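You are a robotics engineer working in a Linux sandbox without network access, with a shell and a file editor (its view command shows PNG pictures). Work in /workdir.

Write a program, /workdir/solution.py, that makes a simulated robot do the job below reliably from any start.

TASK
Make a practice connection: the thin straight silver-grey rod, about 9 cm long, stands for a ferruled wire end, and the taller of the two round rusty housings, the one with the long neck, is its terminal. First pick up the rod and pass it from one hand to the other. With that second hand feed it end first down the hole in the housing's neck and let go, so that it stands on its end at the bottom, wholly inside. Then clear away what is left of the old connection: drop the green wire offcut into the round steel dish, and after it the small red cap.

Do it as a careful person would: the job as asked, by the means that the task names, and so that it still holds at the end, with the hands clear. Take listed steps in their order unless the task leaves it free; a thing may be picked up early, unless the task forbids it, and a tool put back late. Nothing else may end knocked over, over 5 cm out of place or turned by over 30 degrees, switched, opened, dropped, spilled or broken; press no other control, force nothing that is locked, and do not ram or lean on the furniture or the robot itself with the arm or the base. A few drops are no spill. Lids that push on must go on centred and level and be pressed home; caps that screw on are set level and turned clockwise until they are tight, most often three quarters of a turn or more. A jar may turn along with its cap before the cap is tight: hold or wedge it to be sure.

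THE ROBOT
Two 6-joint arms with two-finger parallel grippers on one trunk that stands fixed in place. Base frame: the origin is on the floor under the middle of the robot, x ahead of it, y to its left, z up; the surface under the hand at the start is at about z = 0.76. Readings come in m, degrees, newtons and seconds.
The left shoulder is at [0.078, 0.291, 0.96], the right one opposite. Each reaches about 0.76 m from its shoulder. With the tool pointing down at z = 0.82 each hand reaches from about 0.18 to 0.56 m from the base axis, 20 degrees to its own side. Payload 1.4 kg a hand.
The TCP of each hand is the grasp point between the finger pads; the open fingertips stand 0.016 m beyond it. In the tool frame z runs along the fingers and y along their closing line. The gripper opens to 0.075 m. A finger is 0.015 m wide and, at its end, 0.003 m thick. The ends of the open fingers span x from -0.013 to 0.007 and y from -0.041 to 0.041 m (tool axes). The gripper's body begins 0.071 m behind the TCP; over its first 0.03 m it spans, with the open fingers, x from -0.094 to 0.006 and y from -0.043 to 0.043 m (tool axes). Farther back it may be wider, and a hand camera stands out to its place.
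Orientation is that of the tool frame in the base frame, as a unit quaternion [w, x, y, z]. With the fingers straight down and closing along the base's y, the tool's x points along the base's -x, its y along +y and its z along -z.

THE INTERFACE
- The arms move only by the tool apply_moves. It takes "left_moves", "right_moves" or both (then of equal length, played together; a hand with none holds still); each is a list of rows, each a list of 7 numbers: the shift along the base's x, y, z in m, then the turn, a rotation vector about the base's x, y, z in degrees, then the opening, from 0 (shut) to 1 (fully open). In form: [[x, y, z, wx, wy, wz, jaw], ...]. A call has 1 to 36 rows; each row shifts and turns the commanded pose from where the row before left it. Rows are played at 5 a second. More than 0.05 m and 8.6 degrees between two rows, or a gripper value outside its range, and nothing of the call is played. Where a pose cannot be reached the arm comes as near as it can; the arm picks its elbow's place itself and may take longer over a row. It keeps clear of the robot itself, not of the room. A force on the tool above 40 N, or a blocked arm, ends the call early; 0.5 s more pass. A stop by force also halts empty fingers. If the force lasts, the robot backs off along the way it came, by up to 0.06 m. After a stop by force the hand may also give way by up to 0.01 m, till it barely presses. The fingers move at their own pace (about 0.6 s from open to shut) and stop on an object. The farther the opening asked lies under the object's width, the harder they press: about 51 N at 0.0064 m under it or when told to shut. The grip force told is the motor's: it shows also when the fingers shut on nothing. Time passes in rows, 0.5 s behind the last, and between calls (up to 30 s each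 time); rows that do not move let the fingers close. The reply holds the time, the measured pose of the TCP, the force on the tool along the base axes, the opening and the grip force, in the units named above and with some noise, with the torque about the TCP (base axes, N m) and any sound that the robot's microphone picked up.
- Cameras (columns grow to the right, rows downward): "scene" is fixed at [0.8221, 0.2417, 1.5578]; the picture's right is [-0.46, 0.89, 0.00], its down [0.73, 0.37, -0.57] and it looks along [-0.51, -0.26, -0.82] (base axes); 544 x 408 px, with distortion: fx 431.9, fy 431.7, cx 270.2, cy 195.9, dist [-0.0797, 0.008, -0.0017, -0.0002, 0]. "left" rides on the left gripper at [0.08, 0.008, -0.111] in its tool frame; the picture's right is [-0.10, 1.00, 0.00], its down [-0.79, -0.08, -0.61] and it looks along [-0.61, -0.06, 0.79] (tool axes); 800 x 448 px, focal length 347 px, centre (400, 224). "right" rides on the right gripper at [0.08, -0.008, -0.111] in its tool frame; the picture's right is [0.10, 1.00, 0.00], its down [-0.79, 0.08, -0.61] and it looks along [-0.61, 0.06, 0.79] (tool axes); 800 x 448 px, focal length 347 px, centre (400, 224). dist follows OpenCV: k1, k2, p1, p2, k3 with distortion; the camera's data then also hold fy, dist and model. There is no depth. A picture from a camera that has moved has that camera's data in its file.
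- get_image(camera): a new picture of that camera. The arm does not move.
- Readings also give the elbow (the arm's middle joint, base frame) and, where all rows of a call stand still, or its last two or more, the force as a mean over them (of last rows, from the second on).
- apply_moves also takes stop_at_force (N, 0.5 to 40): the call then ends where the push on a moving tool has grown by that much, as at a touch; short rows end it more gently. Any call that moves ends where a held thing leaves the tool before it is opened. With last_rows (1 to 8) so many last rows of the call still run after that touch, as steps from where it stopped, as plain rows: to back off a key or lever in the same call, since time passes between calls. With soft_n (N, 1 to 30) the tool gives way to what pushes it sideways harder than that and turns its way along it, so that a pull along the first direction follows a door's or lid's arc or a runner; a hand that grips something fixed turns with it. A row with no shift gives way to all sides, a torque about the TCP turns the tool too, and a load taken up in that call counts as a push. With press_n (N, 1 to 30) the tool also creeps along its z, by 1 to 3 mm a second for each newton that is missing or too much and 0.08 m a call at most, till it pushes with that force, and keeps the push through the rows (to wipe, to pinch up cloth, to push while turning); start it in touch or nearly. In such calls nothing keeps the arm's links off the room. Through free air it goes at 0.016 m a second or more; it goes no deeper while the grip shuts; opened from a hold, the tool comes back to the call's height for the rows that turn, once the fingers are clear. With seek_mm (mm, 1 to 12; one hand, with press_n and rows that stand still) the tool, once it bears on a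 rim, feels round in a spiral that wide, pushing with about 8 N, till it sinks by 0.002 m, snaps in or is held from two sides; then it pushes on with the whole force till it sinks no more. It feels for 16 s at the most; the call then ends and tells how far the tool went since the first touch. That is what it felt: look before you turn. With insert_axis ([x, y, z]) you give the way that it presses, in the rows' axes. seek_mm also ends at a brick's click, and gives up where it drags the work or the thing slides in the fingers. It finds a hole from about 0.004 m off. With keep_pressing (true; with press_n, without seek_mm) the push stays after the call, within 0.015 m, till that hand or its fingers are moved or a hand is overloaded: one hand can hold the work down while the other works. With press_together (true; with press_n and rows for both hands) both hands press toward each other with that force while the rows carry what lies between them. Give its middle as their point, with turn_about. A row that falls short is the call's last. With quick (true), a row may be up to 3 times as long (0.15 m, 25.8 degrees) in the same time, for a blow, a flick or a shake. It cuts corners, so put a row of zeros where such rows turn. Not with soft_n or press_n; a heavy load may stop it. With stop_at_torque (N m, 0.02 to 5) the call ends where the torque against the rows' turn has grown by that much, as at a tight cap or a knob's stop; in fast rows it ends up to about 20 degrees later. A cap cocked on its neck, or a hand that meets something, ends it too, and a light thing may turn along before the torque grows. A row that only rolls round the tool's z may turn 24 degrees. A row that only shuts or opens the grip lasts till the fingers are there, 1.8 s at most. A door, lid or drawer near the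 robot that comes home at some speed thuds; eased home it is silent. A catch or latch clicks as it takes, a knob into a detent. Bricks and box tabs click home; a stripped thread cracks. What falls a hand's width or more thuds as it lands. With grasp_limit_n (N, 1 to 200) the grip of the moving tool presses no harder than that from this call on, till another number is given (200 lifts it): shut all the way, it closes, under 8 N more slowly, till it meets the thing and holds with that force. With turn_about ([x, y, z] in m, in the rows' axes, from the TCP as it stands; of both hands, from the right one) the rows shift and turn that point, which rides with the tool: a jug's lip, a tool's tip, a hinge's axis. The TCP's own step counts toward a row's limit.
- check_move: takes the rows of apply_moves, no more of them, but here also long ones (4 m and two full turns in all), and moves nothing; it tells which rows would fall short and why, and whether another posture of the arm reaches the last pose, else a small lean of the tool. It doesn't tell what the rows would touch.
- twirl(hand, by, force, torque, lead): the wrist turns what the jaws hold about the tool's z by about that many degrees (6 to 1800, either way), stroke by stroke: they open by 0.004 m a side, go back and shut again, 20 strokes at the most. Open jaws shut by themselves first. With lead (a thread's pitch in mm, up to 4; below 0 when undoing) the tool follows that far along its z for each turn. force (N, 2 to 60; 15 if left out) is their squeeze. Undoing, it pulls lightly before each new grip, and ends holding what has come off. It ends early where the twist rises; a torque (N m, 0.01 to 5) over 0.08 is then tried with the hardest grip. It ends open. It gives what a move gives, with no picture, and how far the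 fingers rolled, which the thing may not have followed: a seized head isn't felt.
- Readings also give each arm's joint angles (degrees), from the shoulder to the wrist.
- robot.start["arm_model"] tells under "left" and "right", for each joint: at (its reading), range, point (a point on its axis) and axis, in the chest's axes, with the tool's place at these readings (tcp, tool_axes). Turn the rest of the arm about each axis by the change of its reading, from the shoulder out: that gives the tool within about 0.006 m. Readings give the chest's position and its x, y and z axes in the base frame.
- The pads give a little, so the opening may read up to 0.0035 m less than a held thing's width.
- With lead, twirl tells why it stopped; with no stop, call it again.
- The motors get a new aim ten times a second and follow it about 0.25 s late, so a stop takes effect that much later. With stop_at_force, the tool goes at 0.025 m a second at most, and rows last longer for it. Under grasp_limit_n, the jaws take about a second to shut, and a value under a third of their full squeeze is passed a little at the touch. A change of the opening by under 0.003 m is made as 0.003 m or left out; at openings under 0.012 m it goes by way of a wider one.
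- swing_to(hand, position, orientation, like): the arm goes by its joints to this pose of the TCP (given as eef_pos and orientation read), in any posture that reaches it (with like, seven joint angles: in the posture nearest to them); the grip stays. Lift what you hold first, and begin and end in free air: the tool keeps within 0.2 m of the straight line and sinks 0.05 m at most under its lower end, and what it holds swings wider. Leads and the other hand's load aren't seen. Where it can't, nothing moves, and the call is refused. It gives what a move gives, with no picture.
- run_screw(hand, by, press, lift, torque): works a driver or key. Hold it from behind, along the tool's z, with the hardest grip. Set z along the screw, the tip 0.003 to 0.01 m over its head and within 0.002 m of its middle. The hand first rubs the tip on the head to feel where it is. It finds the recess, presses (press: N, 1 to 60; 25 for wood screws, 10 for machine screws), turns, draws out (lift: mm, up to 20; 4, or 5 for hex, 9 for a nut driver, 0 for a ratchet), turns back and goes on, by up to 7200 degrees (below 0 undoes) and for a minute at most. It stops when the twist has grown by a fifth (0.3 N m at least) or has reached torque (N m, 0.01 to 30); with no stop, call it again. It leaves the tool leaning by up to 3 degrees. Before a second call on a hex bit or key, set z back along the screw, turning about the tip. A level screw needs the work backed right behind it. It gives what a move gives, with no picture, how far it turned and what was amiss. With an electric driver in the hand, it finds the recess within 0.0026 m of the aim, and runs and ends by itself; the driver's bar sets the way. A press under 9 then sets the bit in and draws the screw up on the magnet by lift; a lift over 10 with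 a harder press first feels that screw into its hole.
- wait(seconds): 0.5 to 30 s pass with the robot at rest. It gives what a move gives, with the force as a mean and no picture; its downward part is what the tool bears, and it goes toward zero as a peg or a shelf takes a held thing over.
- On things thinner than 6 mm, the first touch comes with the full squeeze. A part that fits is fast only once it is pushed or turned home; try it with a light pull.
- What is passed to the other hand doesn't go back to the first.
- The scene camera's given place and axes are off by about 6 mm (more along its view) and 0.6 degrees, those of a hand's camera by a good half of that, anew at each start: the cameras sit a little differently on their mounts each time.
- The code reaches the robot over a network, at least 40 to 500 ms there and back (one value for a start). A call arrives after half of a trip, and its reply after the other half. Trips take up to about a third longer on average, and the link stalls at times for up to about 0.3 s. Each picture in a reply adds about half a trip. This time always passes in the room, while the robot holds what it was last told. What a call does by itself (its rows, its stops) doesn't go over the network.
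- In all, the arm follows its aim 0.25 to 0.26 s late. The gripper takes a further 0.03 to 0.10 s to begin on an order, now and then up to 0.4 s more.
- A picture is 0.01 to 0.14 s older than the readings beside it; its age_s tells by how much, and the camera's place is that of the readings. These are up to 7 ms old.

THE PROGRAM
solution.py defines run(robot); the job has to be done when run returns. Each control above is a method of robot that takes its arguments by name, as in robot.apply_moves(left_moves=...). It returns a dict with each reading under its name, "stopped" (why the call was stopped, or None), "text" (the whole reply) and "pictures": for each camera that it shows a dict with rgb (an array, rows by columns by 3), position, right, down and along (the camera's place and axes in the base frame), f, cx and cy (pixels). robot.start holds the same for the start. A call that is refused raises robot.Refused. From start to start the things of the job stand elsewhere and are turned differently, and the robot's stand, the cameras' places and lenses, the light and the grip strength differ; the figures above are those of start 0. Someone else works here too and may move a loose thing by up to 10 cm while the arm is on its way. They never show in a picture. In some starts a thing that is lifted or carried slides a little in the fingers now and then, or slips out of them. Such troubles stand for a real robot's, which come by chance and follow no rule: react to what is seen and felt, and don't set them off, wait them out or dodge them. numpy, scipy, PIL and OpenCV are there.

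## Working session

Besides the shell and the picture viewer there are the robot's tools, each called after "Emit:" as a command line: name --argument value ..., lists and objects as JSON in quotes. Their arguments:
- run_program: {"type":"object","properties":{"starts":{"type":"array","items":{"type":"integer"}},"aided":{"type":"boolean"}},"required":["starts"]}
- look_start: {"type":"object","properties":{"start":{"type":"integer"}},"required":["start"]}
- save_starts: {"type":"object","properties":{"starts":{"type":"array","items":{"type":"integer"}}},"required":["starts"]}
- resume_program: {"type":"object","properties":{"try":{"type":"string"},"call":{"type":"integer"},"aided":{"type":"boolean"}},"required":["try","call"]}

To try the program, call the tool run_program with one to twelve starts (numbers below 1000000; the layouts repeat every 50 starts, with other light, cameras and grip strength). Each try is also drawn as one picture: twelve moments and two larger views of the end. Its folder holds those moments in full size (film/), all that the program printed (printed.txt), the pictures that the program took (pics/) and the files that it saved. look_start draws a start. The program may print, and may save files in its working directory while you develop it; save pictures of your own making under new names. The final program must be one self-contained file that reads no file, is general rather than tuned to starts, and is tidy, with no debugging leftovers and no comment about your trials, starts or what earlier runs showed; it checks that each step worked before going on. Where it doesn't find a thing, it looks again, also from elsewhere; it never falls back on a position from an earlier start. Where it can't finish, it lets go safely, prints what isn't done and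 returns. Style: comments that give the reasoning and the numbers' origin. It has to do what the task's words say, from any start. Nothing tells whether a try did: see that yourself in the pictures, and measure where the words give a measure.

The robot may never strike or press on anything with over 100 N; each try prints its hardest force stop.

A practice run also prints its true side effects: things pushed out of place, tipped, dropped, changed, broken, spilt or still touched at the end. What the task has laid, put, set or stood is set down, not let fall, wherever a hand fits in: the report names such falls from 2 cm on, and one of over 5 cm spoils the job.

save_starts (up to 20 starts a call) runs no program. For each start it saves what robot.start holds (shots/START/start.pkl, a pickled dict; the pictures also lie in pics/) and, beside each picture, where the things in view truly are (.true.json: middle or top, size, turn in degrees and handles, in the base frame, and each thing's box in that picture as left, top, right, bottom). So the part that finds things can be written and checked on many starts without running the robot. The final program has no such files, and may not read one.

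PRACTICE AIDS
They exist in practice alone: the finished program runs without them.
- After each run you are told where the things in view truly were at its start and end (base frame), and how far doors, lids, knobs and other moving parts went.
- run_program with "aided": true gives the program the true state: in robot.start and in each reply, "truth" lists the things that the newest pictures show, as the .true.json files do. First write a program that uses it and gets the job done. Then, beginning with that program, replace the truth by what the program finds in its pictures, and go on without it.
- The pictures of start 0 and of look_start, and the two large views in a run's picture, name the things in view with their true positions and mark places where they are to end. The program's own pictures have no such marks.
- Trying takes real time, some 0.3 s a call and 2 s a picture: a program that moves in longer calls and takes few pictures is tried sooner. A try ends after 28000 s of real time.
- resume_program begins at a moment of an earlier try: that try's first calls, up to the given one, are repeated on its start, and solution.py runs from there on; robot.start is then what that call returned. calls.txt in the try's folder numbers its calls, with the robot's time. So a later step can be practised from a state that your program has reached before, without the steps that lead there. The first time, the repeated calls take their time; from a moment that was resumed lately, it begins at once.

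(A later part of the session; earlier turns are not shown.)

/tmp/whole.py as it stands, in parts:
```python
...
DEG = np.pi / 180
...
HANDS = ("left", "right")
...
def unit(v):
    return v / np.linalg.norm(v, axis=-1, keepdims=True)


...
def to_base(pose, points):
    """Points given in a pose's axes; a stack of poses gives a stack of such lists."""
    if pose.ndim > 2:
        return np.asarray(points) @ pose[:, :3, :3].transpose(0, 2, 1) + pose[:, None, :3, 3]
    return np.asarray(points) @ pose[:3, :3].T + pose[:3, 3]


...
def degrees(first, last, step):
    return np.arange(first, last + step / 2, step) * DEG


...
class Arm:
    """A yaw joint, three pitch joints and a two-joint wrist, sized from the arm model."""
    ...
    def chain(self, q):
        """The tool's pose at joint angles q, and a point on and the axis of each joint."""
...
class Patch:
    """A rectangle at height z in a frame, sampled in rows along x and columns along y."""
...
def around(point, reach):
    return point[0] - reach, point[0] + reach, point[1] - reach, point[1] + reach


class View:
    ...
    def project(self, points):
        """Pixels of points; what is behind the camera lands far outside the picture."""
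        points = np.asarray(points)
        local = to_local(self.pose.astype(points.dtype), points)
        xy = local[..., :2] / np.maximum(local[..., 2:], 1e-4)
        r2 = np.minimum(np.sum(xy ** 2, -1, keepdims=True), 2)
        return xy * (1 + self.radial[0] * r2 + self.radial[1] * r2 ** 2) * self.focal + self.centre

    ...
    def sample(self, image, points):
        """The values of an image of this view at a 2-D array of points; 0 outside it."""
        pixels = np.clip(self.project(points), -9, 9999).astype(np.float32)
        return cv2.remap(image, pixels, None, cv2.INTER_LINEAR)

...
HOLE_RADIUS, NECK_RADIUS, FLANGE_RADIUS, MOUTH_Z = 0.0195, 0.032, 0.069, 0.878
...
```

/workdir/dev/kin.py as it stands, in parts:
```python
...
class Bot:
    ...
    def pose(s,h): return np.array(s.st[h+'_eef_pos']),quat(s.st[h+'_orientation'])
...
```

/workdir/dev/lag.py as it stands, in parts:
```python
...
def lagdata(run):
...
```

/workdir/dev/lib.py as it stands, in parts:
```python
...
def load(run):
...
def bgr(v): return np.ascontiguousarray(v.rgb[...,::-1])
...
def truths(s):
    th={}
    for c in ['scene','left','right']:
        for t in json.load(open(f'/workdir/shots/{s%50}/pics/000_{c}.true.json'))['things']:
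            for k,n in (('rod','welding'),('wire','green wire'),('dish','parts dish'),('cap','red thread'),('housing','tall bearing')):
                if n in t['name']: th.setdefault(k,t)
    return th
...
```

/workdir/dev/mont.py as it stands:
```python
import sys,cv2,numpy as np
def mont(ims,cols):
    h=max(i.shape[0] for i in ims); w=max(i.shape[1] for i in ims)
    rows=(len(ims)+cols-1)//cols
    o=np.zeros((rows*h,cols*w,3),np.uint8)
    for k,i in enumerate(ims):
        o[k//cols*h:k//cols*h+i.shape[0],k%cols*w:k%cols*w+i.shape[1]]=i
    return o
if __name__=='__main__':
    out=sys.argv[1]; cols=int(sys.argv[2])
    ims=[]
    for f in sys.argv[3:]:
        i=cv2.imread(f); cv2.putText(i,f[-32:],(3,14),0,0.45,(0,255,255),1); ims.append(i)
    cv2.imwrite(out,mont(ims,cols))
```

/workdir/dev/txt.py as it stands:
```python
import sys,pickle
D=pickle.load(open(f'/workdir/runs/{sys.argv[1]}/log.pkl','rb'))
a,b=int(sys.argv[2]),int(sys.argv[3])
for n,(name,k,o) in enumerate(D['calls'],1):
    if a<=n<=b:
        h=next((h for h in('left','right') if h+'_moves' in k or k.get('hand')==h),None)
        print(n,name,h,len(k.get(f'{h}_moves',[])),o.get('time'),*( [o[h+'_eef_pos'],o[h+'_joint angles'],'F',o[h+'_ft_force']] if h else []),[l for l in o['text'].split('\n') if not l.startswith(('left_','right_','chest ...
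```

View /workdir/runs/009_start9/film.png

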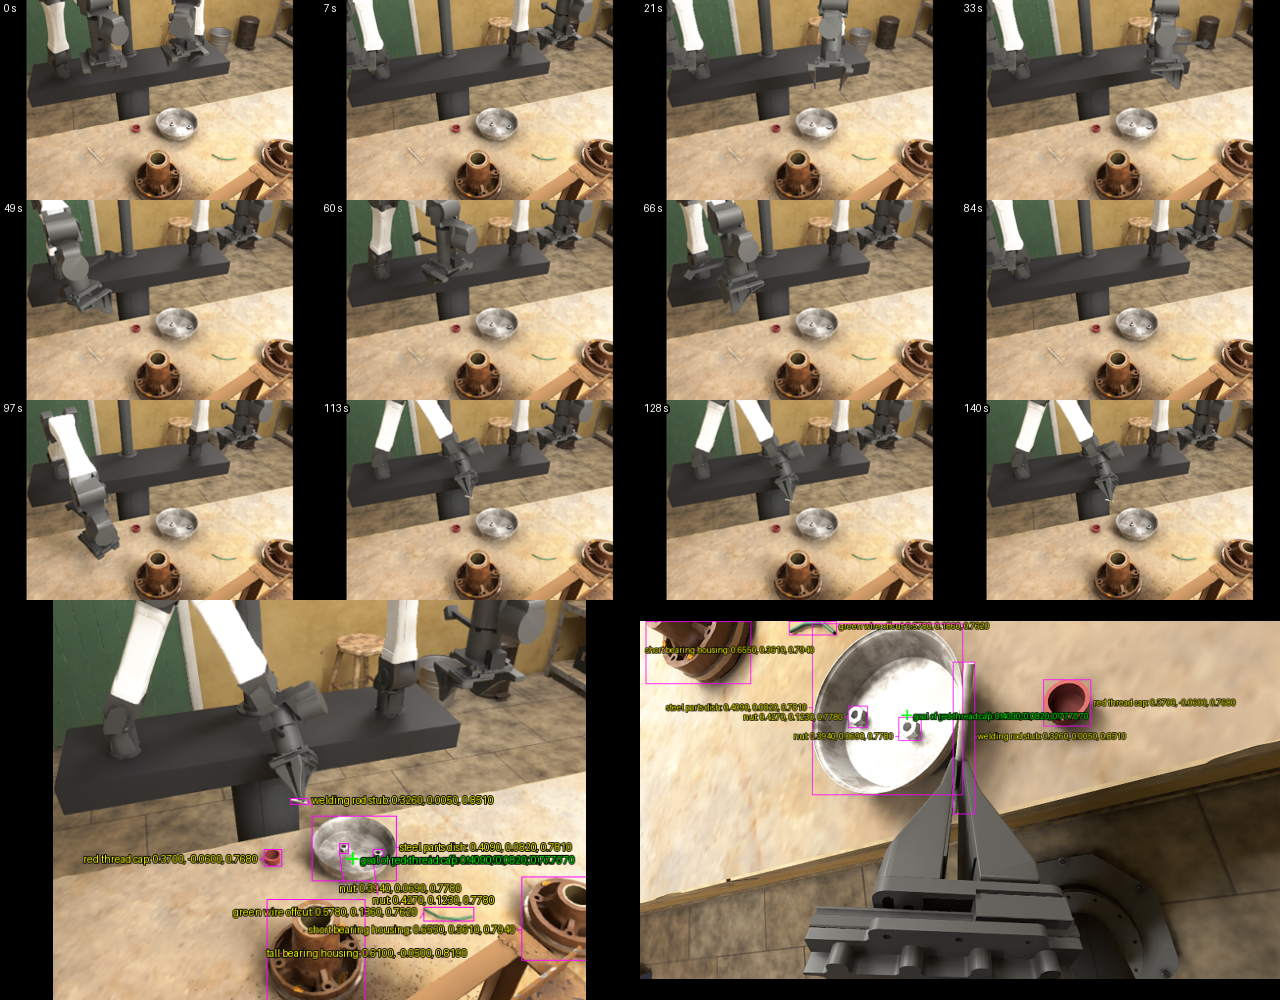

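```bash
cd /workdir; python3 dev/txt.py 009_start9 44 54; python3 dev/txt.py 009_start5 52 60; python3 dev/txt.py 009_start11 46 52; ls runs/009_start9 runs/009_start9/film; python3 - <<'E'
import sys; sys.path.insert(0,'/workdir/dev')
from lib import *
st=pickle.load(open('shots/0/start.pkl','rb'))
print(st['arm_model']['right'])
a=Arm('right',st); print(a.base,a.offset,a.links,a.crook,a.wrist_to_tcp,a.limits/DEG)
for q in ([78.5,25.9,112.6,31,127,-103],[74,25.7,128.7,-1.5,134,-88]):
    t,p,s=a.chain(np.array(q)*DEG); print(t,p, to_base(t,[[0.085,0,-.118],[-.044,0,-.166]]))
E
```

```text
44 get_image None 0 None ['taken']
45 apply_moves right 4 101.1 [0.4574, -0.2106, 0.7838] [13.7, 48.4, 0.0, 81.3, 48.9, 89.5, -11.2] F [-0.8, -0.4, 1.9] []
46 apply_moves right 4 102.7 [0.4575, -0.2106, 0.7753] [13.6, 49.0, 0.0, 82.3, 46.9, 89.3, -11.6] F [-2.6, 0.3, 4.2] []
47 apply_moves right 1 103.9 [0.4575, -0.2104, 0.7752] [13.7, 49.0, 0.0, 82.3, 46.9, 89.2, -11.9] F [-0.4, -0.1, 3.4] []
48 apply_moves right 6 105.9 [0.4566, -0.2105, 0.8122] [13.7, 45.5, 0.0, 79.5, 53.5, 89.2, -11.9] F [4.9, 1.2, -3.0] []
49 apply_moves right 29 113.4 [0.2901, 0.0155, 0.8662] [76.1, 23.6, 0.0, 128.4, 2.2, 134.3, -86.2] F [0.5, 3.7, -1.2] ["right hand out of reach, approached as far as the arm can: row 27 (row 27: the arm would meet the robot's body; short by 0.015 m and 5.0 degrees)"]
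50 apply_moves left 1 114.4 [0.2683, 0.3404, 1.0006] [-9.2, -2.7, 0.0, 102.8, 80.8, 90.0, -8.8] F [1.3, 0.0, 0.3] []
51 apply_moves left 16 118.5 [0.3522, 0.0507, 0.9343] [25.9, 21.0, 0.0, 96.2, 48.8, 48.9, -22.8] F [-3.3, 1.0, -0.4] []
52 wait None 0 119.7 []
53 get_image None 0 None ['taken']
54 apply_moves right 3 121.8 [0.3017, 0.0132, 0.857] [74.2, 25.7, 0.0, 128.7, -1.5, 134.0, -87.7] F [-0.8, 1.0, 1.5] ["right hand out of reach, approached as far as the arm can: row 3 (row 3: the arm would meet the robot's body; short by 0.007 m and 3.0 degrees)"]
52 apply_moves right 6 98.0 [0.5921, -0.11, 0.82] [12.4, 68.3, 0.0, 38.0, 65.7, 79.7, 104.9] F [-1.6, -0.4, -1.1] []
53 apply_moves right 36 107.2 [0.3575, -0.0312, 0.8529] [51.1, 33.9, 0.0, 91.6, 45.4, 107.5, -17.4] F [3.6, 4.3, -0.4] []
54 apply_moves right 25 112.8 [0.2682, 0.0506, 0.8773] [78.5, 25.9, 0.0, 112.6, 31.1, 126.9, -103.2] F [0.1, -3.0, 0.6] []
55 apply_moves left 1 113.6 [0.2666, 0.3404, 1.001] [-9.3, -3.3, 0.0, 103.1, 80.8, 89.9, -8.8] F [1.1, 1.2, 0.9] []
56 apply_moves left 14 117.0 [0.3442, 0.0911, 0.9368] [21.3, 15.5, 0.0, 101.9, 51.1, 49.6, -28.9] F [-1.2, 0.0, 0.2] []
57 wait None 0 118.1 []
58 get_image None 0 None ['taken']
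59 apply_moves right 3 119.4 [0.2681, 0.0511, 0.8775] [78.5, 25.9, 0.0, 112.5, 31.0, 126.9, -103.2] F [-0.2, -4.1, 1.1] ["right hand out of reach, approached as far as the arm can: row 1 (row 1: the arm would meet the robot's body; short by 0.016 m and 1.0 degrees)"]
60 swing_to right 0 120.2 [0.2685, 0.0508, 0.8775] [78.5, 25.9, 0.0, 112.6, 31.0, 126.8, -103.2] F [0.2, -0.5, 0.3] []
46 apply_moves right 4 107.8 [0.4176, -0.1947, 0.7757] [12.4, 44.1, 0.0, 92.0, 46.4, 90.6, 39.0] F [0.2, -0.3, 2.4] []
47 apply_moves right 1 109.1 [0.4177, -0.1942, 0.7757] [12.4, 44.2, 0.0, 91.9, 46.5, 90.5, 39.1] F [-0.1, 0.0, 3.1] []
48 apply_moves right 6 111.3 [0.4165, -0.195, 0.8128] [12.4, 40.5, 0.0, 89.1, 53.7, 90.6, 38.8] F [-0.2, -0.9, -3.5] []
49 apply_moves right 36 120.8 [0.3227, -0.0391, 0.8632] [66.5, 33.4, 0.0, 104.7, 47.5, 128.8, -73.5] F [1.3, 5.0, -0.6] []
50 apply_moves right 9 123.1 [0.2918, -0.0022, 0.863] [75.4, 34.7, 0.0, 107.2, 46.6, 135.2, -92.0] F [1.2, -0.7, 1.4] ["right hand out of reach, approached as far as the arm can: row 7 (row 7: the arm would meet the robot's body; short by 0.005 m and 3.0 degrees)"]
51 apply_moves left 1 124.2 [0.2674, 0.3392, 1.001] [-9.0, -3.2, 0.0, 103.0, 80.7, 89.9, -8.6] F [1.6, 0.0, 0.8] []
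52 apply_moves left 16 128.4 [0.3474, 0.045, 0.9335] [24.6, 21.2, 0.0, 98.8, 46.2, 40.9, -28.5] F [1.1, -0.3, 0.7] []
runs/009_start9:
calls.txt
film
film.png
log.pkl
pics
printed.txt
solution.py

runs/009_start9/film:
00_0s.png
01_7s.png
02_21s.png
03_33s.png
04_49s.png
05_60s.png
06_66s.png
07_84s.png
08_97s.png
09_113s.png
10_128s.png
11_140s.png
{'at': [29.73, 13.18, 0.0, 86.82, 80.04, 90.32, 29.52], 'range': [[-148.0, 173.0], [-88.0, 118.0], [0.0, 0.0], [2.0, 175.0], [-88.0, 88.0], [2.0, 178.0], [-118.0, 118.0]], 'point': [[0.06, -0.3, -0.0409], [0.0774, -0.2901, 0.0], [0.0774, -0.2901, 0.0], [0.1296, -0.2602, 0.257], [0.3482, -0.1354, 0.2736], [0.3825, -0.1159, 0.1996], [0.3482, -0.1356, 0.1643]], 'axis': [[0.0, 0.0, 1.0], [-0.4959, 0.8684, 0.0], [0.0, 0.0, 0.0], [-0.4959, 0.8684, 0.0], [-0.4959, 0.8684, 0.0], [-0.8684, -0.4959, 0.0008], [0.0021, -0.0052, -1.0]], 'slides': [False, False, False, False, False, False, False], 'tcp': [0.3045, -0.1365, 0.0332], 'tool_axes': [[-1.0, -0.0037, -0.002], [-0.0036, 1.0, -0.0052], [0.0021, -0.0052, -1.0]]}
[ 0.06 -0.3   0.96] 0.020019240744843434 [0.264 0.252 0.074] 0.24038487990962687 [0.044 0.    0.166] [[-148.  173.]
 [ -88.  118.]
 [   2.  175.]
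 [ -88.   88.]
 [   2.  178.]
 [-118.  118.]]
[[ 0.785 -0.02   0.619  0.269]
 [-0.043 -0.999  0.023  0.051]
 [ 0.618 -0.044 -0.785  0.878]
 [ 0.     0.     0.     1.   ]] [[ 0.06  -0.3    0.96 ]
 [ 0.064 -0.28   0.96 ]
 [ 0.087 -0.167  1.197]
 [ 0.129  0.036  1.054]
 [ 0.131  0.049  0.981]
 [ 0.131  0.049  0.981]] [[0.262 0.044 1.023]
 [0.131 0.049 0.981]]
[[ 0.595 -0.266  0.758  0.303]
 [-0.532 -0.838  0.124  0.013]
 [ 0.602 -0.477 -0.64   0.857]
 [ 0.     0.     0.     1.   ]] [[ 0.06  -0.3    0.96 ]
 [ 0.066 -0.281  0.96 ]
 [ 0.097 -0.171  1.198]
 [ 0.141 -0.017  1.003]
 [ 0.151  0.015  0.937]
 [ 0.151  0.015  0.937]] [[ 0.264 -0.047  0.984]
 [ 0.151  0.016  0.937]]
```

```bash
cd /workdir; cat dev/show.py; python3 dev/show.py 009_start18 | tail -24; cat > /tmp/bore.py <<'E'
import sys; sys.path.insert(0,'/workdir/dev')
from lib import *
tiles=[]
for run in sys.argv[1:]:
    D=load(run); s=int(run.split('start')[1]); m=np.array([*truths(s)['housing']['centre'][:2],MOUTH_Z])
    for i,v in enumerate(D['V']):
        if 'views_of < feed' in v.tag or (v.camera=='scene' and i>14 and len(tiles)%4==3):
            P=Patch(around(m,0.035),MOUTH_Z,0.00025)
            im=v.sample(v.rgb,P.points)[::-1,::-1,::-1]
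            im=(255*(im/255.)**0.55).astype(np.uint8)
            s_=unit(m-v.pose[:3,3]); print(run,i,v.camera,np.degrees(np.arccos(-s_[2])).round(0),np.linalg.norm(m-v.pose[:3,3]).round(3))
            tiles.append(np.ascontiguousarray(im))
while len(tiles)%4: tiles.append(0*tiles[0])
cv2.imwrite('/workdir/view/v.png',np.vstack([np.hstack(tiles[i:i+4]) for i in range(0,len(tiles),4)]))
E
python3 /tmp/bore.py 008_start0 009_start18
```

```text
import sys; sys.path.insert(0,'/workdir/dev')
from lib import *
run=sys.argv[1]; D=load(run); V=D['V']
if len(sys.argv)==2:
    for i,v in enumerate(V): print(i,v.camera,v.call,v.tag)
else:
    ims=[]
    for i in map(int,sys.argv[2:]):
        im=bgr(V[i]); im=np.pad(im,((0,448-im.shape[0]),(0,800-im.shape[1]),(0,0))); cv2.putText(im,f'{i} {V[i].camera} {V[i].tag[:50]}',(5,15),0,.5,(0,255,255),1); ims.append(im)
    if len(ims)%2 and len(ims)>1: ims.append(0*ims[0])
    cv2.imwrite('/workdir/view/v.png',np.vstack([np.hstack(ims[i:i+2]) for i in range(0,len(ims),2)]))
14 right 40 views_of < pick < g < connect
15 right 44 pick < g < connect < persist
16 left 53 views_of < inspect < g < hand_over
17 right 56 inspect < g < hand_over < g
18 left 58 inspect < g < hand_over < g
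19 left 62 hand_over < g < connect < persist
20 right 77 views_of < inspect < g < feed
21 left 80 inspect < g < feed < connect
22 right 82 inspect < g < feed < connect
23 left 101 views_of < feed < connect < persist
24 left 105 views_of < feed < connect < persist
25 left 109 views_of < feed < connect < persist
26 scene 111 views_of_bench < locate < clear_away < <lambda>
27 left 115 views_of < pick < g < clear_away
28 left 119 pick < g < clear_away < <lambda>
29 left 129 views_of < clear_away < <lambda> < persist
30 left 132 clear_away < <lambda> < persist
31 left 139 views_of < in_dish < clear_away < <lambda>
32 scene 141 views_of_bench < locate < clear_away < <lambda>
33 left 145 views_of < pick < g < clear_away
34 left 149 pick < g < clear_away < <lambda>
35 left 160 views_of < clear_away < <lambda> < persist
36 left 163 clear_away < <lambda> < persist
37 left 171 views_of < in_dish < clear_away < <lambda>
008_start0 24 left 18.0 0.213
009_start18 23 left 29.0 0.207
009_start18 24 left 42.0 0.208
009_start18 25 left 46.0 0.213
```

View /workdir/view/v.png

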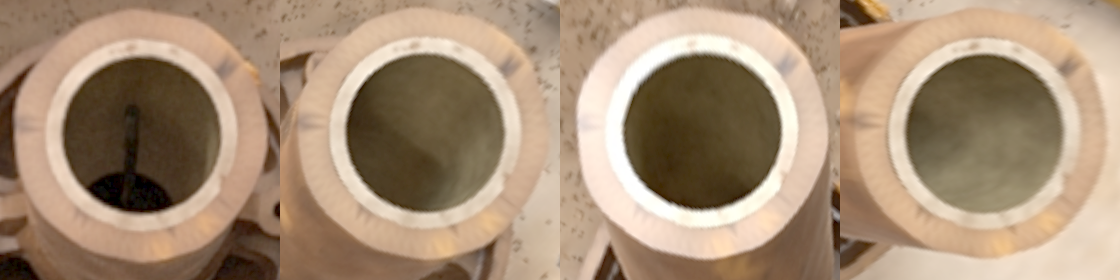

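```bash
cd /workdir; python3 - <<'E'
import sys; sys.path.insert(0,'/workdir/dev')
from lib import *
ims=[]
for run,ii in (('009_start18',(21,22)),('009_start11',None)):
    D=load(run); s=int(run.split('start')[1]); m=np.array([*truths(s)['housing']['centre'][:2],MOUTH_Z])
    if ii is None: ii=[i for i,v in enumerate(D['V']) if v.tag.startswith('inspect < g < feed')][:2]
    for i in ii:
        v=D['V'][i]; im=bgr(v).copy()
        a=degrees(0,350,10)
        for r in (HOLE_RADIUS,NECK_RADIUS):
            for p in v.project(m+r*np.column_stack([np.cos(a),np.sin(a),0*a])): cv2.circle(im,tuple(int(round(x)) for x in p),1,(0,255,0),-1)
        ims.append(im)
cv2.imwrite('/workdir/view/w.png',np.vstack([np.hstack(ims[:2]),np.hstack(ims[2:])]))
E
```

```text
(no output)
```

View /workdir/view/w.png

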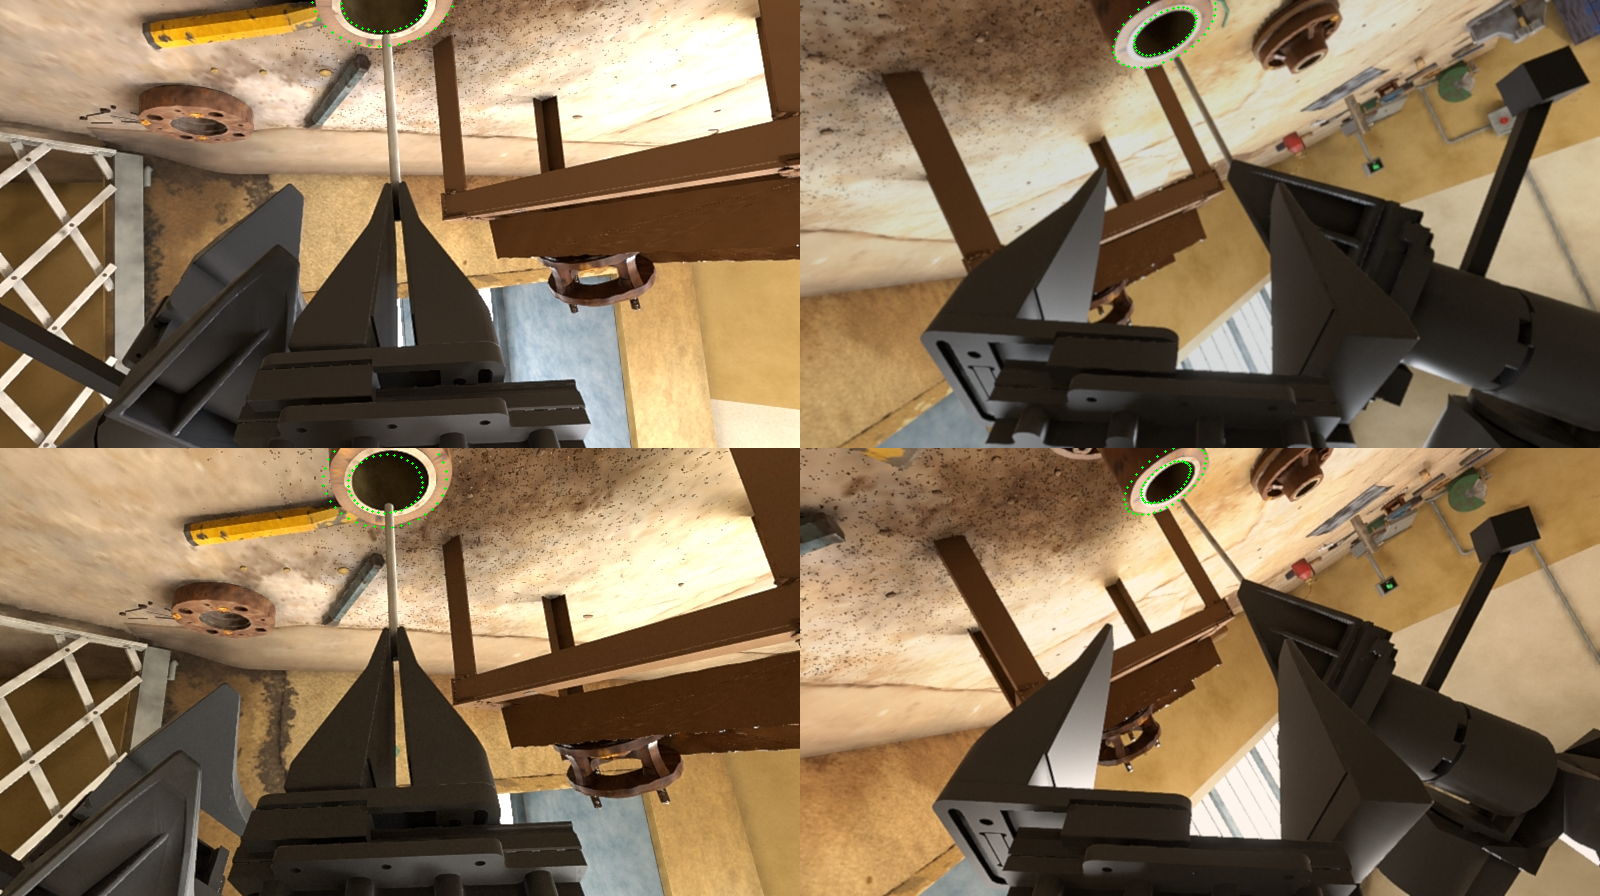

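```bash
cd /workdir; grep -n "" runs/009_start11/printed.txt | sed -n 1,30p | cut -c1-220; python3 dev/txt.py 009_start11 90 106 | cut -c1-260; python3 dev/lag.py 009_start11 90 104
```

```text
1:  [47 t109 v16] grip: right to 0.000 f200: gap 0.003 force 51.9 z -0.0006
2:  [48 t111 v16] pick: rod right p[ 0.417 -0.191  0.812] h-29 s-0 t-0 m34 root [-31.6   0.   13.5] tip [55.4  0.  13.5] gap 0.003
3:  [48 t111 v16] meeting: 1.8 p[0.292 0.003 0.84 ] h169 s11 t-46 m19 wanted [-3.5  0.   1.6] [39.   0.  75.3]
4:  [68 t149 v22] inspect: right root [ 6.3  0.  16. ] tip [91.   0.   8.6] gap 0.003 err [25.1  1.3 26.1]
5:  [68 t149 v22] taking: 0.5 p[ 0.368 -0.011  0.906] h-50 s-30 t6 m15
6:  [78 t167 v23] settle: left miss [-3.6  0.8 -1.7] F [1.6, -2.5, 1.4]
7:  [79 t168 v23] grip: left to 0.000 f200: gap 0.0 force 35.5 z 0.1311
8:Setback: the second hand missed the rod.
9:  [82 t177 v23] meeting: 1.7 p[ 0.344 -0.086  0.839] h-82 s-13 t-26 m19 wanted [-3.5  0.   1.6] [39.   0.  75.3]
10:  [93 t206 v26] inspect: right root [-30.   0.  13.] tip [55.   0.  14.4] gap 0.003 err [1.4 4.4 0.3]
11:  [93 t206 v26] taking: 0.9 p[ 0.343 -0.036  0.848] h44 s-60 t-13 m26
12:  [99 t221 v27] grip: left to 0.000 f200: gap 0.003 force 51.9 z 0.0683
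13:  [102 t231 v27] hand_over: root [-2.7  0.   1.1] tip [39.8  0.  74.7] gap 0.003
14:  [112 t250 v30] inspect: left root [-0.9  0.   3.2] tip [41.7  0.  76.8] gap 0.003 err [ 0.1  4.2 -1.1]
15:  [118 t265 v30] grip: left to 0.009 f200: gap 0.0084 force 0.0 z 0.0922
16:   [stopped 120 apply_moves stopped in row 3 (left hand): the force on the tool passed its limit at 40 N (the readings are from after the stop); the commanded pose is now the measured one ]
17:Setback: the left arm stopped: stopped in row 3 (left hand): the force on the tool passed its limit at 40 N (the readings are from after the stop); the commanded pose is now the measured one.
18:Setback: the rod is not to be seen.
19:Setback: the rod is not to be seen.
20:Setback: the rod is not to be seen.
21:Not done: passing the rod and standing it in the housing; dropping the green wire into the dish; dropping the red cap into the dish.
22:[real s 470 pictures 63 ]
90 wait None 0 203.3 []
91 get_image None 0 None ['taken']
92 wait None 0 205.6 []
93 get_image None 0 None ['taken']
94 apply_moves left 1 208.3 [0.2803, -0.058, 0.9371] [70.2, 30.0, 0.0, 80.6, 57.7, 129.3, 35.1] F [-0.3, 2.1, 0.4] []
95 apply_moves left 29 215.1 [0.335, -0.0057, 0.8784] [32.1, 20.1, 0.0, 148.3, -48.8, 63.8, 88.6] F [-4.0, 1.1, 2.9] []
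96 wait None 0 216.6 []
97 get_image None 0 None ['taken']
98 apply_moves left 6 219.5 [0.3327, -0.0403, 0.8671] [37.8, 25.4, 0.0, 144.2, -50.9, 68.7, 91.4] F [-0.4, 2.1, 3.1] []
99 apply_moves left 1 220.9 [0.333, -0.0404, 0.8659] [37.8, 25.9, 0.0, 144.2, -51.4, 68.7, 92.0] F [-1.0, 1.2, 1.7] []
100 apply_moves right 1 222.2 [0.3427, -0.0934, 0.8381] [17.4, 31.5, 0.0, 107.4, 53.0, 63.6, 102.8] F [0.4, -1.7, 0.8] []
101 apply_moves right 7 224.5 [0.3635, -0.1193, 0.8848] [13.1, 29.0, 0.0, 98.6, 66.8, 65.9, 103.3] F [0.1, 1.1, -3.5] []
102 apply_moves right 26 230.6 [0.2707, -0.3478, 1.0] [-10.7, -0.1, 0.0, 100.7, 82.2, 90.6, -7.9] F [1.3, 1.5, -1.4] []
103 apply_moves left 22 236.2 [0.5242, 0.0114, 0.9863] [31.1, 35.1, 0.0, 63.8, 40.4, 89.1, 6.7] F [-6.9, 2.6, -1.8] []
104 apply_moves right 1 237.8 [0.2709, -0.3479, 1.0001] [-10.7, -0.1, 0.0, 100.7, 82.2, 90.6, -8.0] F [1.3, 0.8, -0.4] []
105 apply_moves right 17 242.1 [0.5277, -0.1031, 0.9943] [9.4, 31.8, 0.0, 74.7, 35.7, 44.6, -0.7] F [0.9, -0.2, 1.2] []
106 wait None 0 243.5 []
94 l  1 lag [  0.18   0.66  -0.36  -0.06   0.61   0.15] moved [  0.03   0.02  -0.00   0.01   0.01   0.04] tau [  9.50   5.37   0.22  -0.35]
95 l 29 lag [ -0.09   0.54  -0.42  -0.34  -0.35   0.25] moved [-38.06 -10.05  67.73 -99.00 -65.41  53.30] tau [  6.29   3.47   1.24   0.17]
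98 l  6 lag [  0.10   1.04  -0.38  -1.26   0.04   0.46] moved [  5.78   5.43  -4.09  -2.38   4.92   2.92] tau [  6.94   3.40   1.28   0.15]
99 l  1 lag [  0.14   0.53  -0.39  -0.66   0.13  -0.17] moved [ -0.04   0.51   0.02  -0.60  -0.09   0.63] tau [  6.97   3.36   1.28   0.15]
100 r  1 lag [  0.79   0.86   1.64  -2.64  -2.29  -5.11] moved [ -0.02  -0.01   0.09  -0.10  -0.12  -0.11] tau [  8.30   3.97  -0.27   0.35]
101 r  7 lag [  0.25  -0.64   1.27  -1.93  -1.29  -5.54] moved [ -4.31  -2.66  -8.68  13.73   2.28   0.60] tau [  8.41   4.41  -0.34   0.32]
102 r 26 lag [  1.96  -1.15   1.59   0.51   0.70  -3.84] moved [-23.80 -29.02   1.98  15.56  24.79 -99.00] tau [  5.00   5.02  -0.16  -0.02]
103 l 22 lag [ -0.24   0.61  -0.38   0.16   0.23  -0.28] moved [ -6.82   9.23 -80.41  92.02  20.34 -85.43] tau [ 10.86   6.10   0.93   0.02]
104 r  1 lag [  1.96  -1.10   1.58   0.58   0.71  -3.73] moved [  0.03  -0.09   0.06  -0.09  -0.01  -0.20] tau [  4.99   5.02  -0.16  -0.02]
```

```bash
cd /workdir; python3 dev/txt.py 009_start11 113 121 | cut -c1-200; python3 dev/lag.py 009_start11 113 120 | cut -c1-140; python3 dev/txt.py 009_start18 84 100 | cut -c1-200;  python3 dev/lag.py 009_start18 84 100 | cut -c1-140
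```

```text
113 apply_moves right 17 255.2 [0.2727, -0.3494, 1.0032] [-10.6, -0.3, 0.0, 100.0, 82.3, 91.1, -7.9] F [1.1, -0.6, 0.7] []
114 apply_moves left 1 256.3 [0.5452, 0.0009, 0.9909] [30.9, 43.1, 0.0, 49.5, 47.1, 89.2, 6.6] F [-8.1, 4.1, -3.6] []
115 apply_moves left 17 260.6 [0.5567, -0.0038, 0.8949] [30.7, 58.6, 0.0, 39.4, 51.2, 89.0, 6.5] F [3.6, -1.9, 0.9] []
116 apply_moves left 1 261.7 [0.5539, -0.0084, 0.8936] [31.2, 59.0, 0.0, 38.7, 51.6, 89.1, 7.0] F [3.1, -1.6, 1.2] []
117 apply_moves left 4 263.5 [0.5533, -0.0083, 0.8788] [31.2, 59.0, 0.0, 41.9, 48.8, 89.0, 6.8] F [11.7, -7.0, 0.3] []
118 apply_moves left 1 265.1 [0.5546, -0.0091, 0.8786] [31.1, 59.0, 0.0, 42.1, 48.2, 88.7, 6.7] F [7.4, -4.5, 0.4] []
119 apply_moves left 7 267.4 [0.5549, -0.0097, 0.9364] [31.1, 62.5, 0.0, 22.6, 62.8, 88.5, 6.6] F [-4.5, 2.4, -1.6] []
120 apply_moves left 22 268.9 [0.5496, -0.0039, 0.9136] [30.8, 62.8, 0.0, 26.1, 62.2, 88.5, 7.4] F [9.2, -6.1, -1.9] ['stops so far: 1, the hardest at 40 N', 'stopped in row 3 (left hand): the force o
121 swing_to left 0 269.9 [0.5499, -0.0042, 0.9169] [30.8, 63.3, 0.0, 24.5, 63.2, 88.4, 7.5] F [6.0, -3.8, 1.6] ['stops so far: 1, the hardest at 40 N']
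113 r 17 lag [  1.91  -0.84   1.91   0.82   0.71  -3.78] moved [-20.10 -32.18  25.35  46.68  46.45  -7.27] tau [  4.99   5.04  -0.14  -0.02]
114 l  1 lag [ -0.25   0.51   0.02  -0.03   0.07  -0.37] moved [ -0.03   1.42  -2.91   1.95   0.28   0.16] tau [ 11.65   6.02   0.92   0.01]
115 l 17 lag [ -0.11   1.14  -1.31   0.84  -0.13  -0.32] moved [ -0.21  15.62 -10.31   4.21  -0.15  -0.19] tau [ 12.93   5.87   0.71   0.02]
116 l  1 lag [  0.16   1.34  -1.55   0.96  -0.40  -0.08] moved [  0.47   0.44  -0.62   0.42  -0.10   0.38] tau [ 12.96   5.87   0.70   0.02]
117 l  4 lag [  0.08  -0.63  -0.14   0.11  -0.48  -0.51] moved [  0.02  -0.05   3.34  -2.90  -0.01  -0.07] tau [ 12.97   5.88   0.69   0.02]
118 l  1 lag [  0.15  -0.51  -0.56   0.85  -0.20  -0.38] moved [ -0.07  -0.12   0.43  -0.75  -0.28  -0.13] tau [ 12.97   5.89   0.70   0.02]
119 l  7 lag [  0.14   5.37  -8.87   5.82  -0.07  -0.34] moved [ -0.01   3.25 -19.14  14.44  -0.16  -0.05] tau [ 12.98   5.67   0.74   0.02]
120 l 22 lag [-14.95 -14.24  21.78   3.52 -19.88  90.31] moved [ -0.33   0.82   2.62  -0.02  -0.17   0.73] tau [ 13.04   5.67   0.66   0.03]
84 apply_moves left 1 163.6 [0.6048, 0.0057, 0.9812] [28.7, 48.8, 0.0, 46.1, 36.5, 90.7, -2.0] F [-7.9, 3.6, -2.4] []
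85 apply_moves left 1 164.6 [0.6029, 0.0029, 0.9788] [29.1, 48.5, 0.0, 47.1, 35.7, 90.9, -1.9] F [12.6, -6.7, 3.8] []
86 apply_moves left 1 165.4 [0.6013, 0.0043, 0.9772] [29.0, 48.6, 0.0, 47.0, 36.4, 90.7, -2.0] F [-7.3, 4.1, -4.7] []
87 apply_moves left 1 166.4 [0.6015, 0.0025, 0.9819] [29.2, 48.7, 0.0, 46.0, 36.9, 91.1, -2.2] F [-11.2, 6.8, -2.7] []
88 apply_moves left 1 167.3 [0.6023, 0.0051, 0.9756] [28.9, 48.5, 0.0, 47.5, 35.9, 90.8, -1.9] F [-3.4, 1.1, -2.5] []
89 apply_moves left 1 168.2 [0.6029, 0.0075, 0.9773] [28.6, 48.5, 0.0, 47.2, 36.2, 90.7, -2.0] F [0.3, 0.5, -1.6] []
90 apply_moves left 15 171.8 [0.6135, 0.0003, 0.8943] [28.7, 56.9, 0.0, 48.5, 30.4, 90.4, -2.1] F [-5.9, 4.6, -1.0] []
91 apply_moves left 1 172.8 [0.6136, -0.0022, 0.8908] [29.0, 58.0, 0.0, 46.9, 31.3, 90.7, -2.0] F [-11.2, 7.4, -0.5] []
92 apply_moves left 1 173.8 [0.6106, -0.0023, 0.8857] [29.1, 57.8, 0.0, 48.3, 30.7, 90.7, -2.0] F [13.4, -5.8, 0.0] []
93 apply_moves left 1 174.6 [0.6105, -0.0022, 0.8842] [29.1, 57.8, 0.0, 48.4, 30.6, 90.7, -2.0] F [-5.0, 3.6, -0.4] []
94 apply_moves left 1 175.5 [0.612, -0.0027, 0.8919] [29.1, 57.9, 0.0, 46.9, 31.7, 91.0, -1.8] F [-11.4, 7.7, -2.9] []
95 apply_moves left 1 176.3 [0.6116, 0.0008, 0.8832] [28.8, 57.8, 0.0, 48.7, 30.4, 90.6, -1.9] F [4.3, -3.2, 0.5] []
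96 apply_moves left 2 177.4 [0.6124, 0.0004, 0.8762] [28.8, 57.8, 0.0, 50.4, 28.3, 90.7, -2.1] F [-2.2, 0.9, 0.1] []
97 apply_moves left 1 178.4 [0.613, -0.0015, 0.8763] [28.8, 57.8, 0.0, 50.7, 27.5, 90.2, -2.0] F [4.6, -2.0, 1.5] []
98 apply_moves left 7 180.5 [0.6125, 0.0013, 0.9302] [28.7, 57.6, 0.0, 38.9, 39.6, 90.7, -2.1] F [-10.0, 4.8, -1.8] []
99 apply_moves left 20 185.2 [0.5537, -0.0094, 0.9498] [40.6, 51.6, 0.0, 46.4, 54.5, 105.4, -83.2] F [7.6, -7.0, 0.5] []
100 wait None 0 186.3 []
84 l  1 lag [ -0.15   1.00  -1.12   0.75   0.41   0.43] moved [ -0.24   1.04  -1.82   0.94   0.14   0.09] tau [ 12.45   6.21   1.09  -0.01]
85 l  1 lag [  0.19  -0.47  -0.35   0.45   0.31   0.28] moved [  0.33  -0.29   1.08  -0.80   0.10   0.16] tau [ 12.44   6.23   1.09  -0.01]
86 l  1 lag [  0.26  -0.42  -1.27   0.60  -0.18  -0.35] moved [ -0.10  -0.01   0.02   0.60  -0.21  -0.05] tau [ 12.43   6.21   1.08  -0.01]
87 l  1 lag [  0.07   0.42  -1.02   0.20  -0.04  -0.09] moved [  0.28   0.12  -1.06   0.55   0.45  -0.35] tau [ 12.43   6.21   1.08  -0.01]
88 l  1 lag [ -0.30  -0.63  -0.40   0.01  -0.33   0.02] moved [ -0.36   0.05   1.09  -0.71  -0.31   0.48] tau [ 12.44   6.22   1.08  -0.01]
89 l  1 lag [ -0.19  -0.42  -1.58   0.68  -0.30  -0.25] moved [ -0.22  -0.33   0.28  -0.07  -0.05  -0.23] tau [ 12.41   6.22   1.08  -0.01]
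90 l 15 lag [ -0.03   1.46  -1.64   0.49   0.14  -0.13] moved [  0.00   8.56   0.99  -5.63  -0.45  -0.08] tau [ 13.13   6.19   1.00  -0.00]
91 l  1 lag [  0.31   1.29  -1.26   0.40   0.32   0.31] moved [  0.30   1.14  -1.58   0.88   0.42   0.05] tau [ 13.21   6.18   0.99  -0.01]
92 l  1 lag [  0.31  -0.36  -0.67   0.33   0.39   0.32] moved [  0.13  -0.31   1.50  -0.72  -0.04   0.06] tau [ 13.18   6.17   0.98  -0.01]
93 l  1 lag [  0.32   0.52  -1.84   1.02   0.53   0.43] moved [ -0.02   0.12   0.05  -0.06  -0.08  -0.10] tau [ 13.18   6.17   0.98  -0.01]
94 l  1 lag [  0.28   0.60  -1.57   0.68   0.27   0.17] moved [  0.05  -0.06  -1.40   1.03   0.40   0.37] tau [ 13.19   6.18   0.99  -0.01]
95 l  1 lag [ -0.17   0.57  -0.75   0.32  -0.22  -0.37] moved [ -0.34   0.12   1.43  -0.96  -0.34  -0.14] tau [ 13.19   6.16   0.98  -0.01]
96 l  2 lag [ -0.15   0.80  -0.85   0.62   0.33  -0.30] moved [  0.02  -0.13   2.10  -2.45   0.05  -0.18] tau [ 13.17   6.16   0.99  -0.01]
97 l  1 lag [ -0.13   0.78  -0.99   1.19   0.87  -0.31] moved [ -0.02   0.02   0.15  -0.57  -0.55   0.01] tau [ 13.18   6.17   1.00  -0.00]
98 l  7 lag [ -0.13   1.35  -1.74   1.17   0.21  -0.32] moved [ -0.03  -0.30 -11.66  11.90   0.64  -0.02] tau [ 13.14   6.14   1.00  -0.01]
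99 l 20 lag [  0.27  -0.32  -0.85   0.59   0.43  -0.21] moved [ 11.82  -5.97   7.44  14.92  14.57 -81.09] tau [ 12.33   5.84   0.68  -0.22]
```

```bash
cd /workdir; cat > /tmp/lagfit.py <<'E'
import sys; sys.path.insert(0,'/workdir/dev')
from lag import *
np.set_printoptions(precision=2,formatter={'float':lambda x:'%6.2f'%x})
for run,nmax in (('008_start0',999),('009_start18',999),('009_start11',48),('009_start9',48),('009_start5',52),('007_start0',999),('006_start1',99),('006_start13',99),('006_start16',99)):
    L=[d for d in lagdata(run) if d['n']<=nmax and d['rows']>2]
    for h in HANDS:
        out=''
        for j in range(6):
            M=[d for d in L if d['h']==h and abs(d['last'][j])>0.05 and abs(d['moved'][j])>1 and d['last'][j]*d['moved'][j]>0]
            if len(M)<8: continue
            s=np.array([np.sign(d['last'][j]) for d in M]); t=np.array([d['tau'][j] for d in M]); y=np.array([d['lag'][j] for d in M])
            A=np.column_stack([s,np.ones(len(s))]); c=np.linalg.lstsq(A,y,rcond=None)[0]
            out+=f" |J{j} f{c[0]:.2f} b{c[1]:+.2f} r{np.std(y-A@c):.2f}"
        print(run,h[0],out)
L=[d for run in ('008_start0','009_start18') for d in lagdata(run) if d['rows']>2]
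for j in (1,2,3):
  for sg in (1,-1):
    M=[d for d in L if abs(d['moved'][j])>1 and d['last'][j]*sg>0.05 and d['moved'][j]*sg>0]
    M.sort(key=lambda d:d['tau'][j])
    print(j,sg,[ (round(float(np.mean([d['tau'][j] for d in c])),1),round(float(np.mean([d['lag'][j] for d in c])),2),round(float(np.std([d['lag'][j] for d in c])),2)) for c in np.array_split(np.array(M),5)])
E
python3 /tmp/lagfit.py
```

```text
008_start0 l  |J0 f0.18 b-0.00 r0.12 |J1 f0.60 b+0.11 r0.31 |J2 f0.35 b-0.14 r0.34 |J3 f0.31 b-0.08 r0.38 |J4 f0.36 b-0.03 r0.22 |J5 f0.31 b+0.03 r0.24
008_start0 r  |J0 f0.22 b-0.09 r0.08 |J1 f0.65 b+0.06 r0.25 |J2 f0.36 b-0.05 r0.19 |J3 f0.26 b-0.05 r0.21 |J4 f0.35 b-0.04 r0.19 |J5 f0.31 b-0.09 r0.19
009_start18 l  |J0 f0.18 b+0.08 r0.14 |J1 f0.69 b+0.24 r0.29 |J2 f0.36 b-0.47 r0.54 |J3 f0.20 b+0.13 r0.43 |J4 f0.31 b+0.08 r0.14 |J5 f0.30 b+0.11 r0.16
009_start18 r  |J0 f0.23 b-0.01 r0.12 |J1 f0.69 b+0.04 r0.26 |J2 f0.47 b-0.04 r0.31 |J3 f0.17 b+0.03 r0.25 |J4 f0.38 b-0.15 r0.20 |J5 f0.21 b-0.05 r0.13
009_start11 l 
009_start11 r  |J0 f0.21 b+0.02 r0.05 |J1 f0.60 b-0.04 r0.18 |J2 f0.35 b-0.09 r0.09 |J3 f0.22 b-0.01 r0.15 |J5 f0.33 b+0.01 r0.15
009_start9 l 
009_start9 r  |J0 f0.19 b+0.12 r0.13 |J1 f0.62 b-0.14 r0.24 |J2 f0.41 b+0.02 r0.27 |J3 f0.37 b-0.03 r0.25 |J5 f0.52 b+0.08 r0.17
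009_start5 l 
009_start5 r  |J0 f0.30 b-0.05 r0.07 |J1 f0.58 b+0.02 r0.30 |J2 f0.38 b-0.05 r0.36 |J3 f0.30 b+0.03 r0.25 |J5 f0.32 b+0.13 r0.12
007_start0 l  |J0 f0.20 b-0.06 r0.08 |J1 f0.58 b+0.14 r0.33 |J2 f0.17 b-0.01 r0.21 |J3 f0.33 b-0.27 r0.44 |J4 f0.25 b+0.10 r0.32 |J5 f0.26 b-0.10 r0.18
007_start0 r  |J0 f0.23 b+0.00 r0.07 |J1 f0.54 b-0.03 r0.24 |J2 f0.35 b-0.06 r0.25 |J3 f0.27 b+0.03 r0.24 |J4 f0.31 b-0.04 r0.15 |J5 f0.31 b-0.00 r0.16
006_start1 l 
006_start1 r 
006_start13 l 
006_start13 r 
006_start16 l 
006_start16 r 
1 1 [(7.6, 0.57, 0.09), (8.7, 0.54, 0.2), (10.7, 0.78, 0.22), (11.7, 0.97, 0.31), (13.0, 1.08, 0.32)]
1 -1 [(4.5, -0.34, 0.22), (5.2, -0.35, 0.15), (7.6, -0.54, 0.18), (10.1, -0.81, 0.22), (12.1, -0.59, 0.23)]
2 1 [(4.5, 0.42, 0.2), (5.0, 0.06, 0.24), (5.1, 0.2, 0.16), (5.4, 0.35, 0.28), (5.7, -0.32, 0.45)]
2 -1 [(4.6, -0.39, 0.28), (5.1, -0.39, 0.31), (5.4, -0.59, 0.39), (5.7, -0.75, 0.48), (6.1, -0.94, 0.73)]
3 1 [(-0.2, 0.12, 0.15), (-0.1, 0.3, 0.17), (-0.0, 0.15, 0.18), (0.2, 0.28, 0.28), (0.9, 0.46, 0.54)]
3 -1 [(-0.1, -0.4, 0.25), (0.1, -0.3, 0.26), (0.3, -0.3, 0.36), (0.6, -0.22, 0.31), (0.9, 0.13, 0.62)]
```

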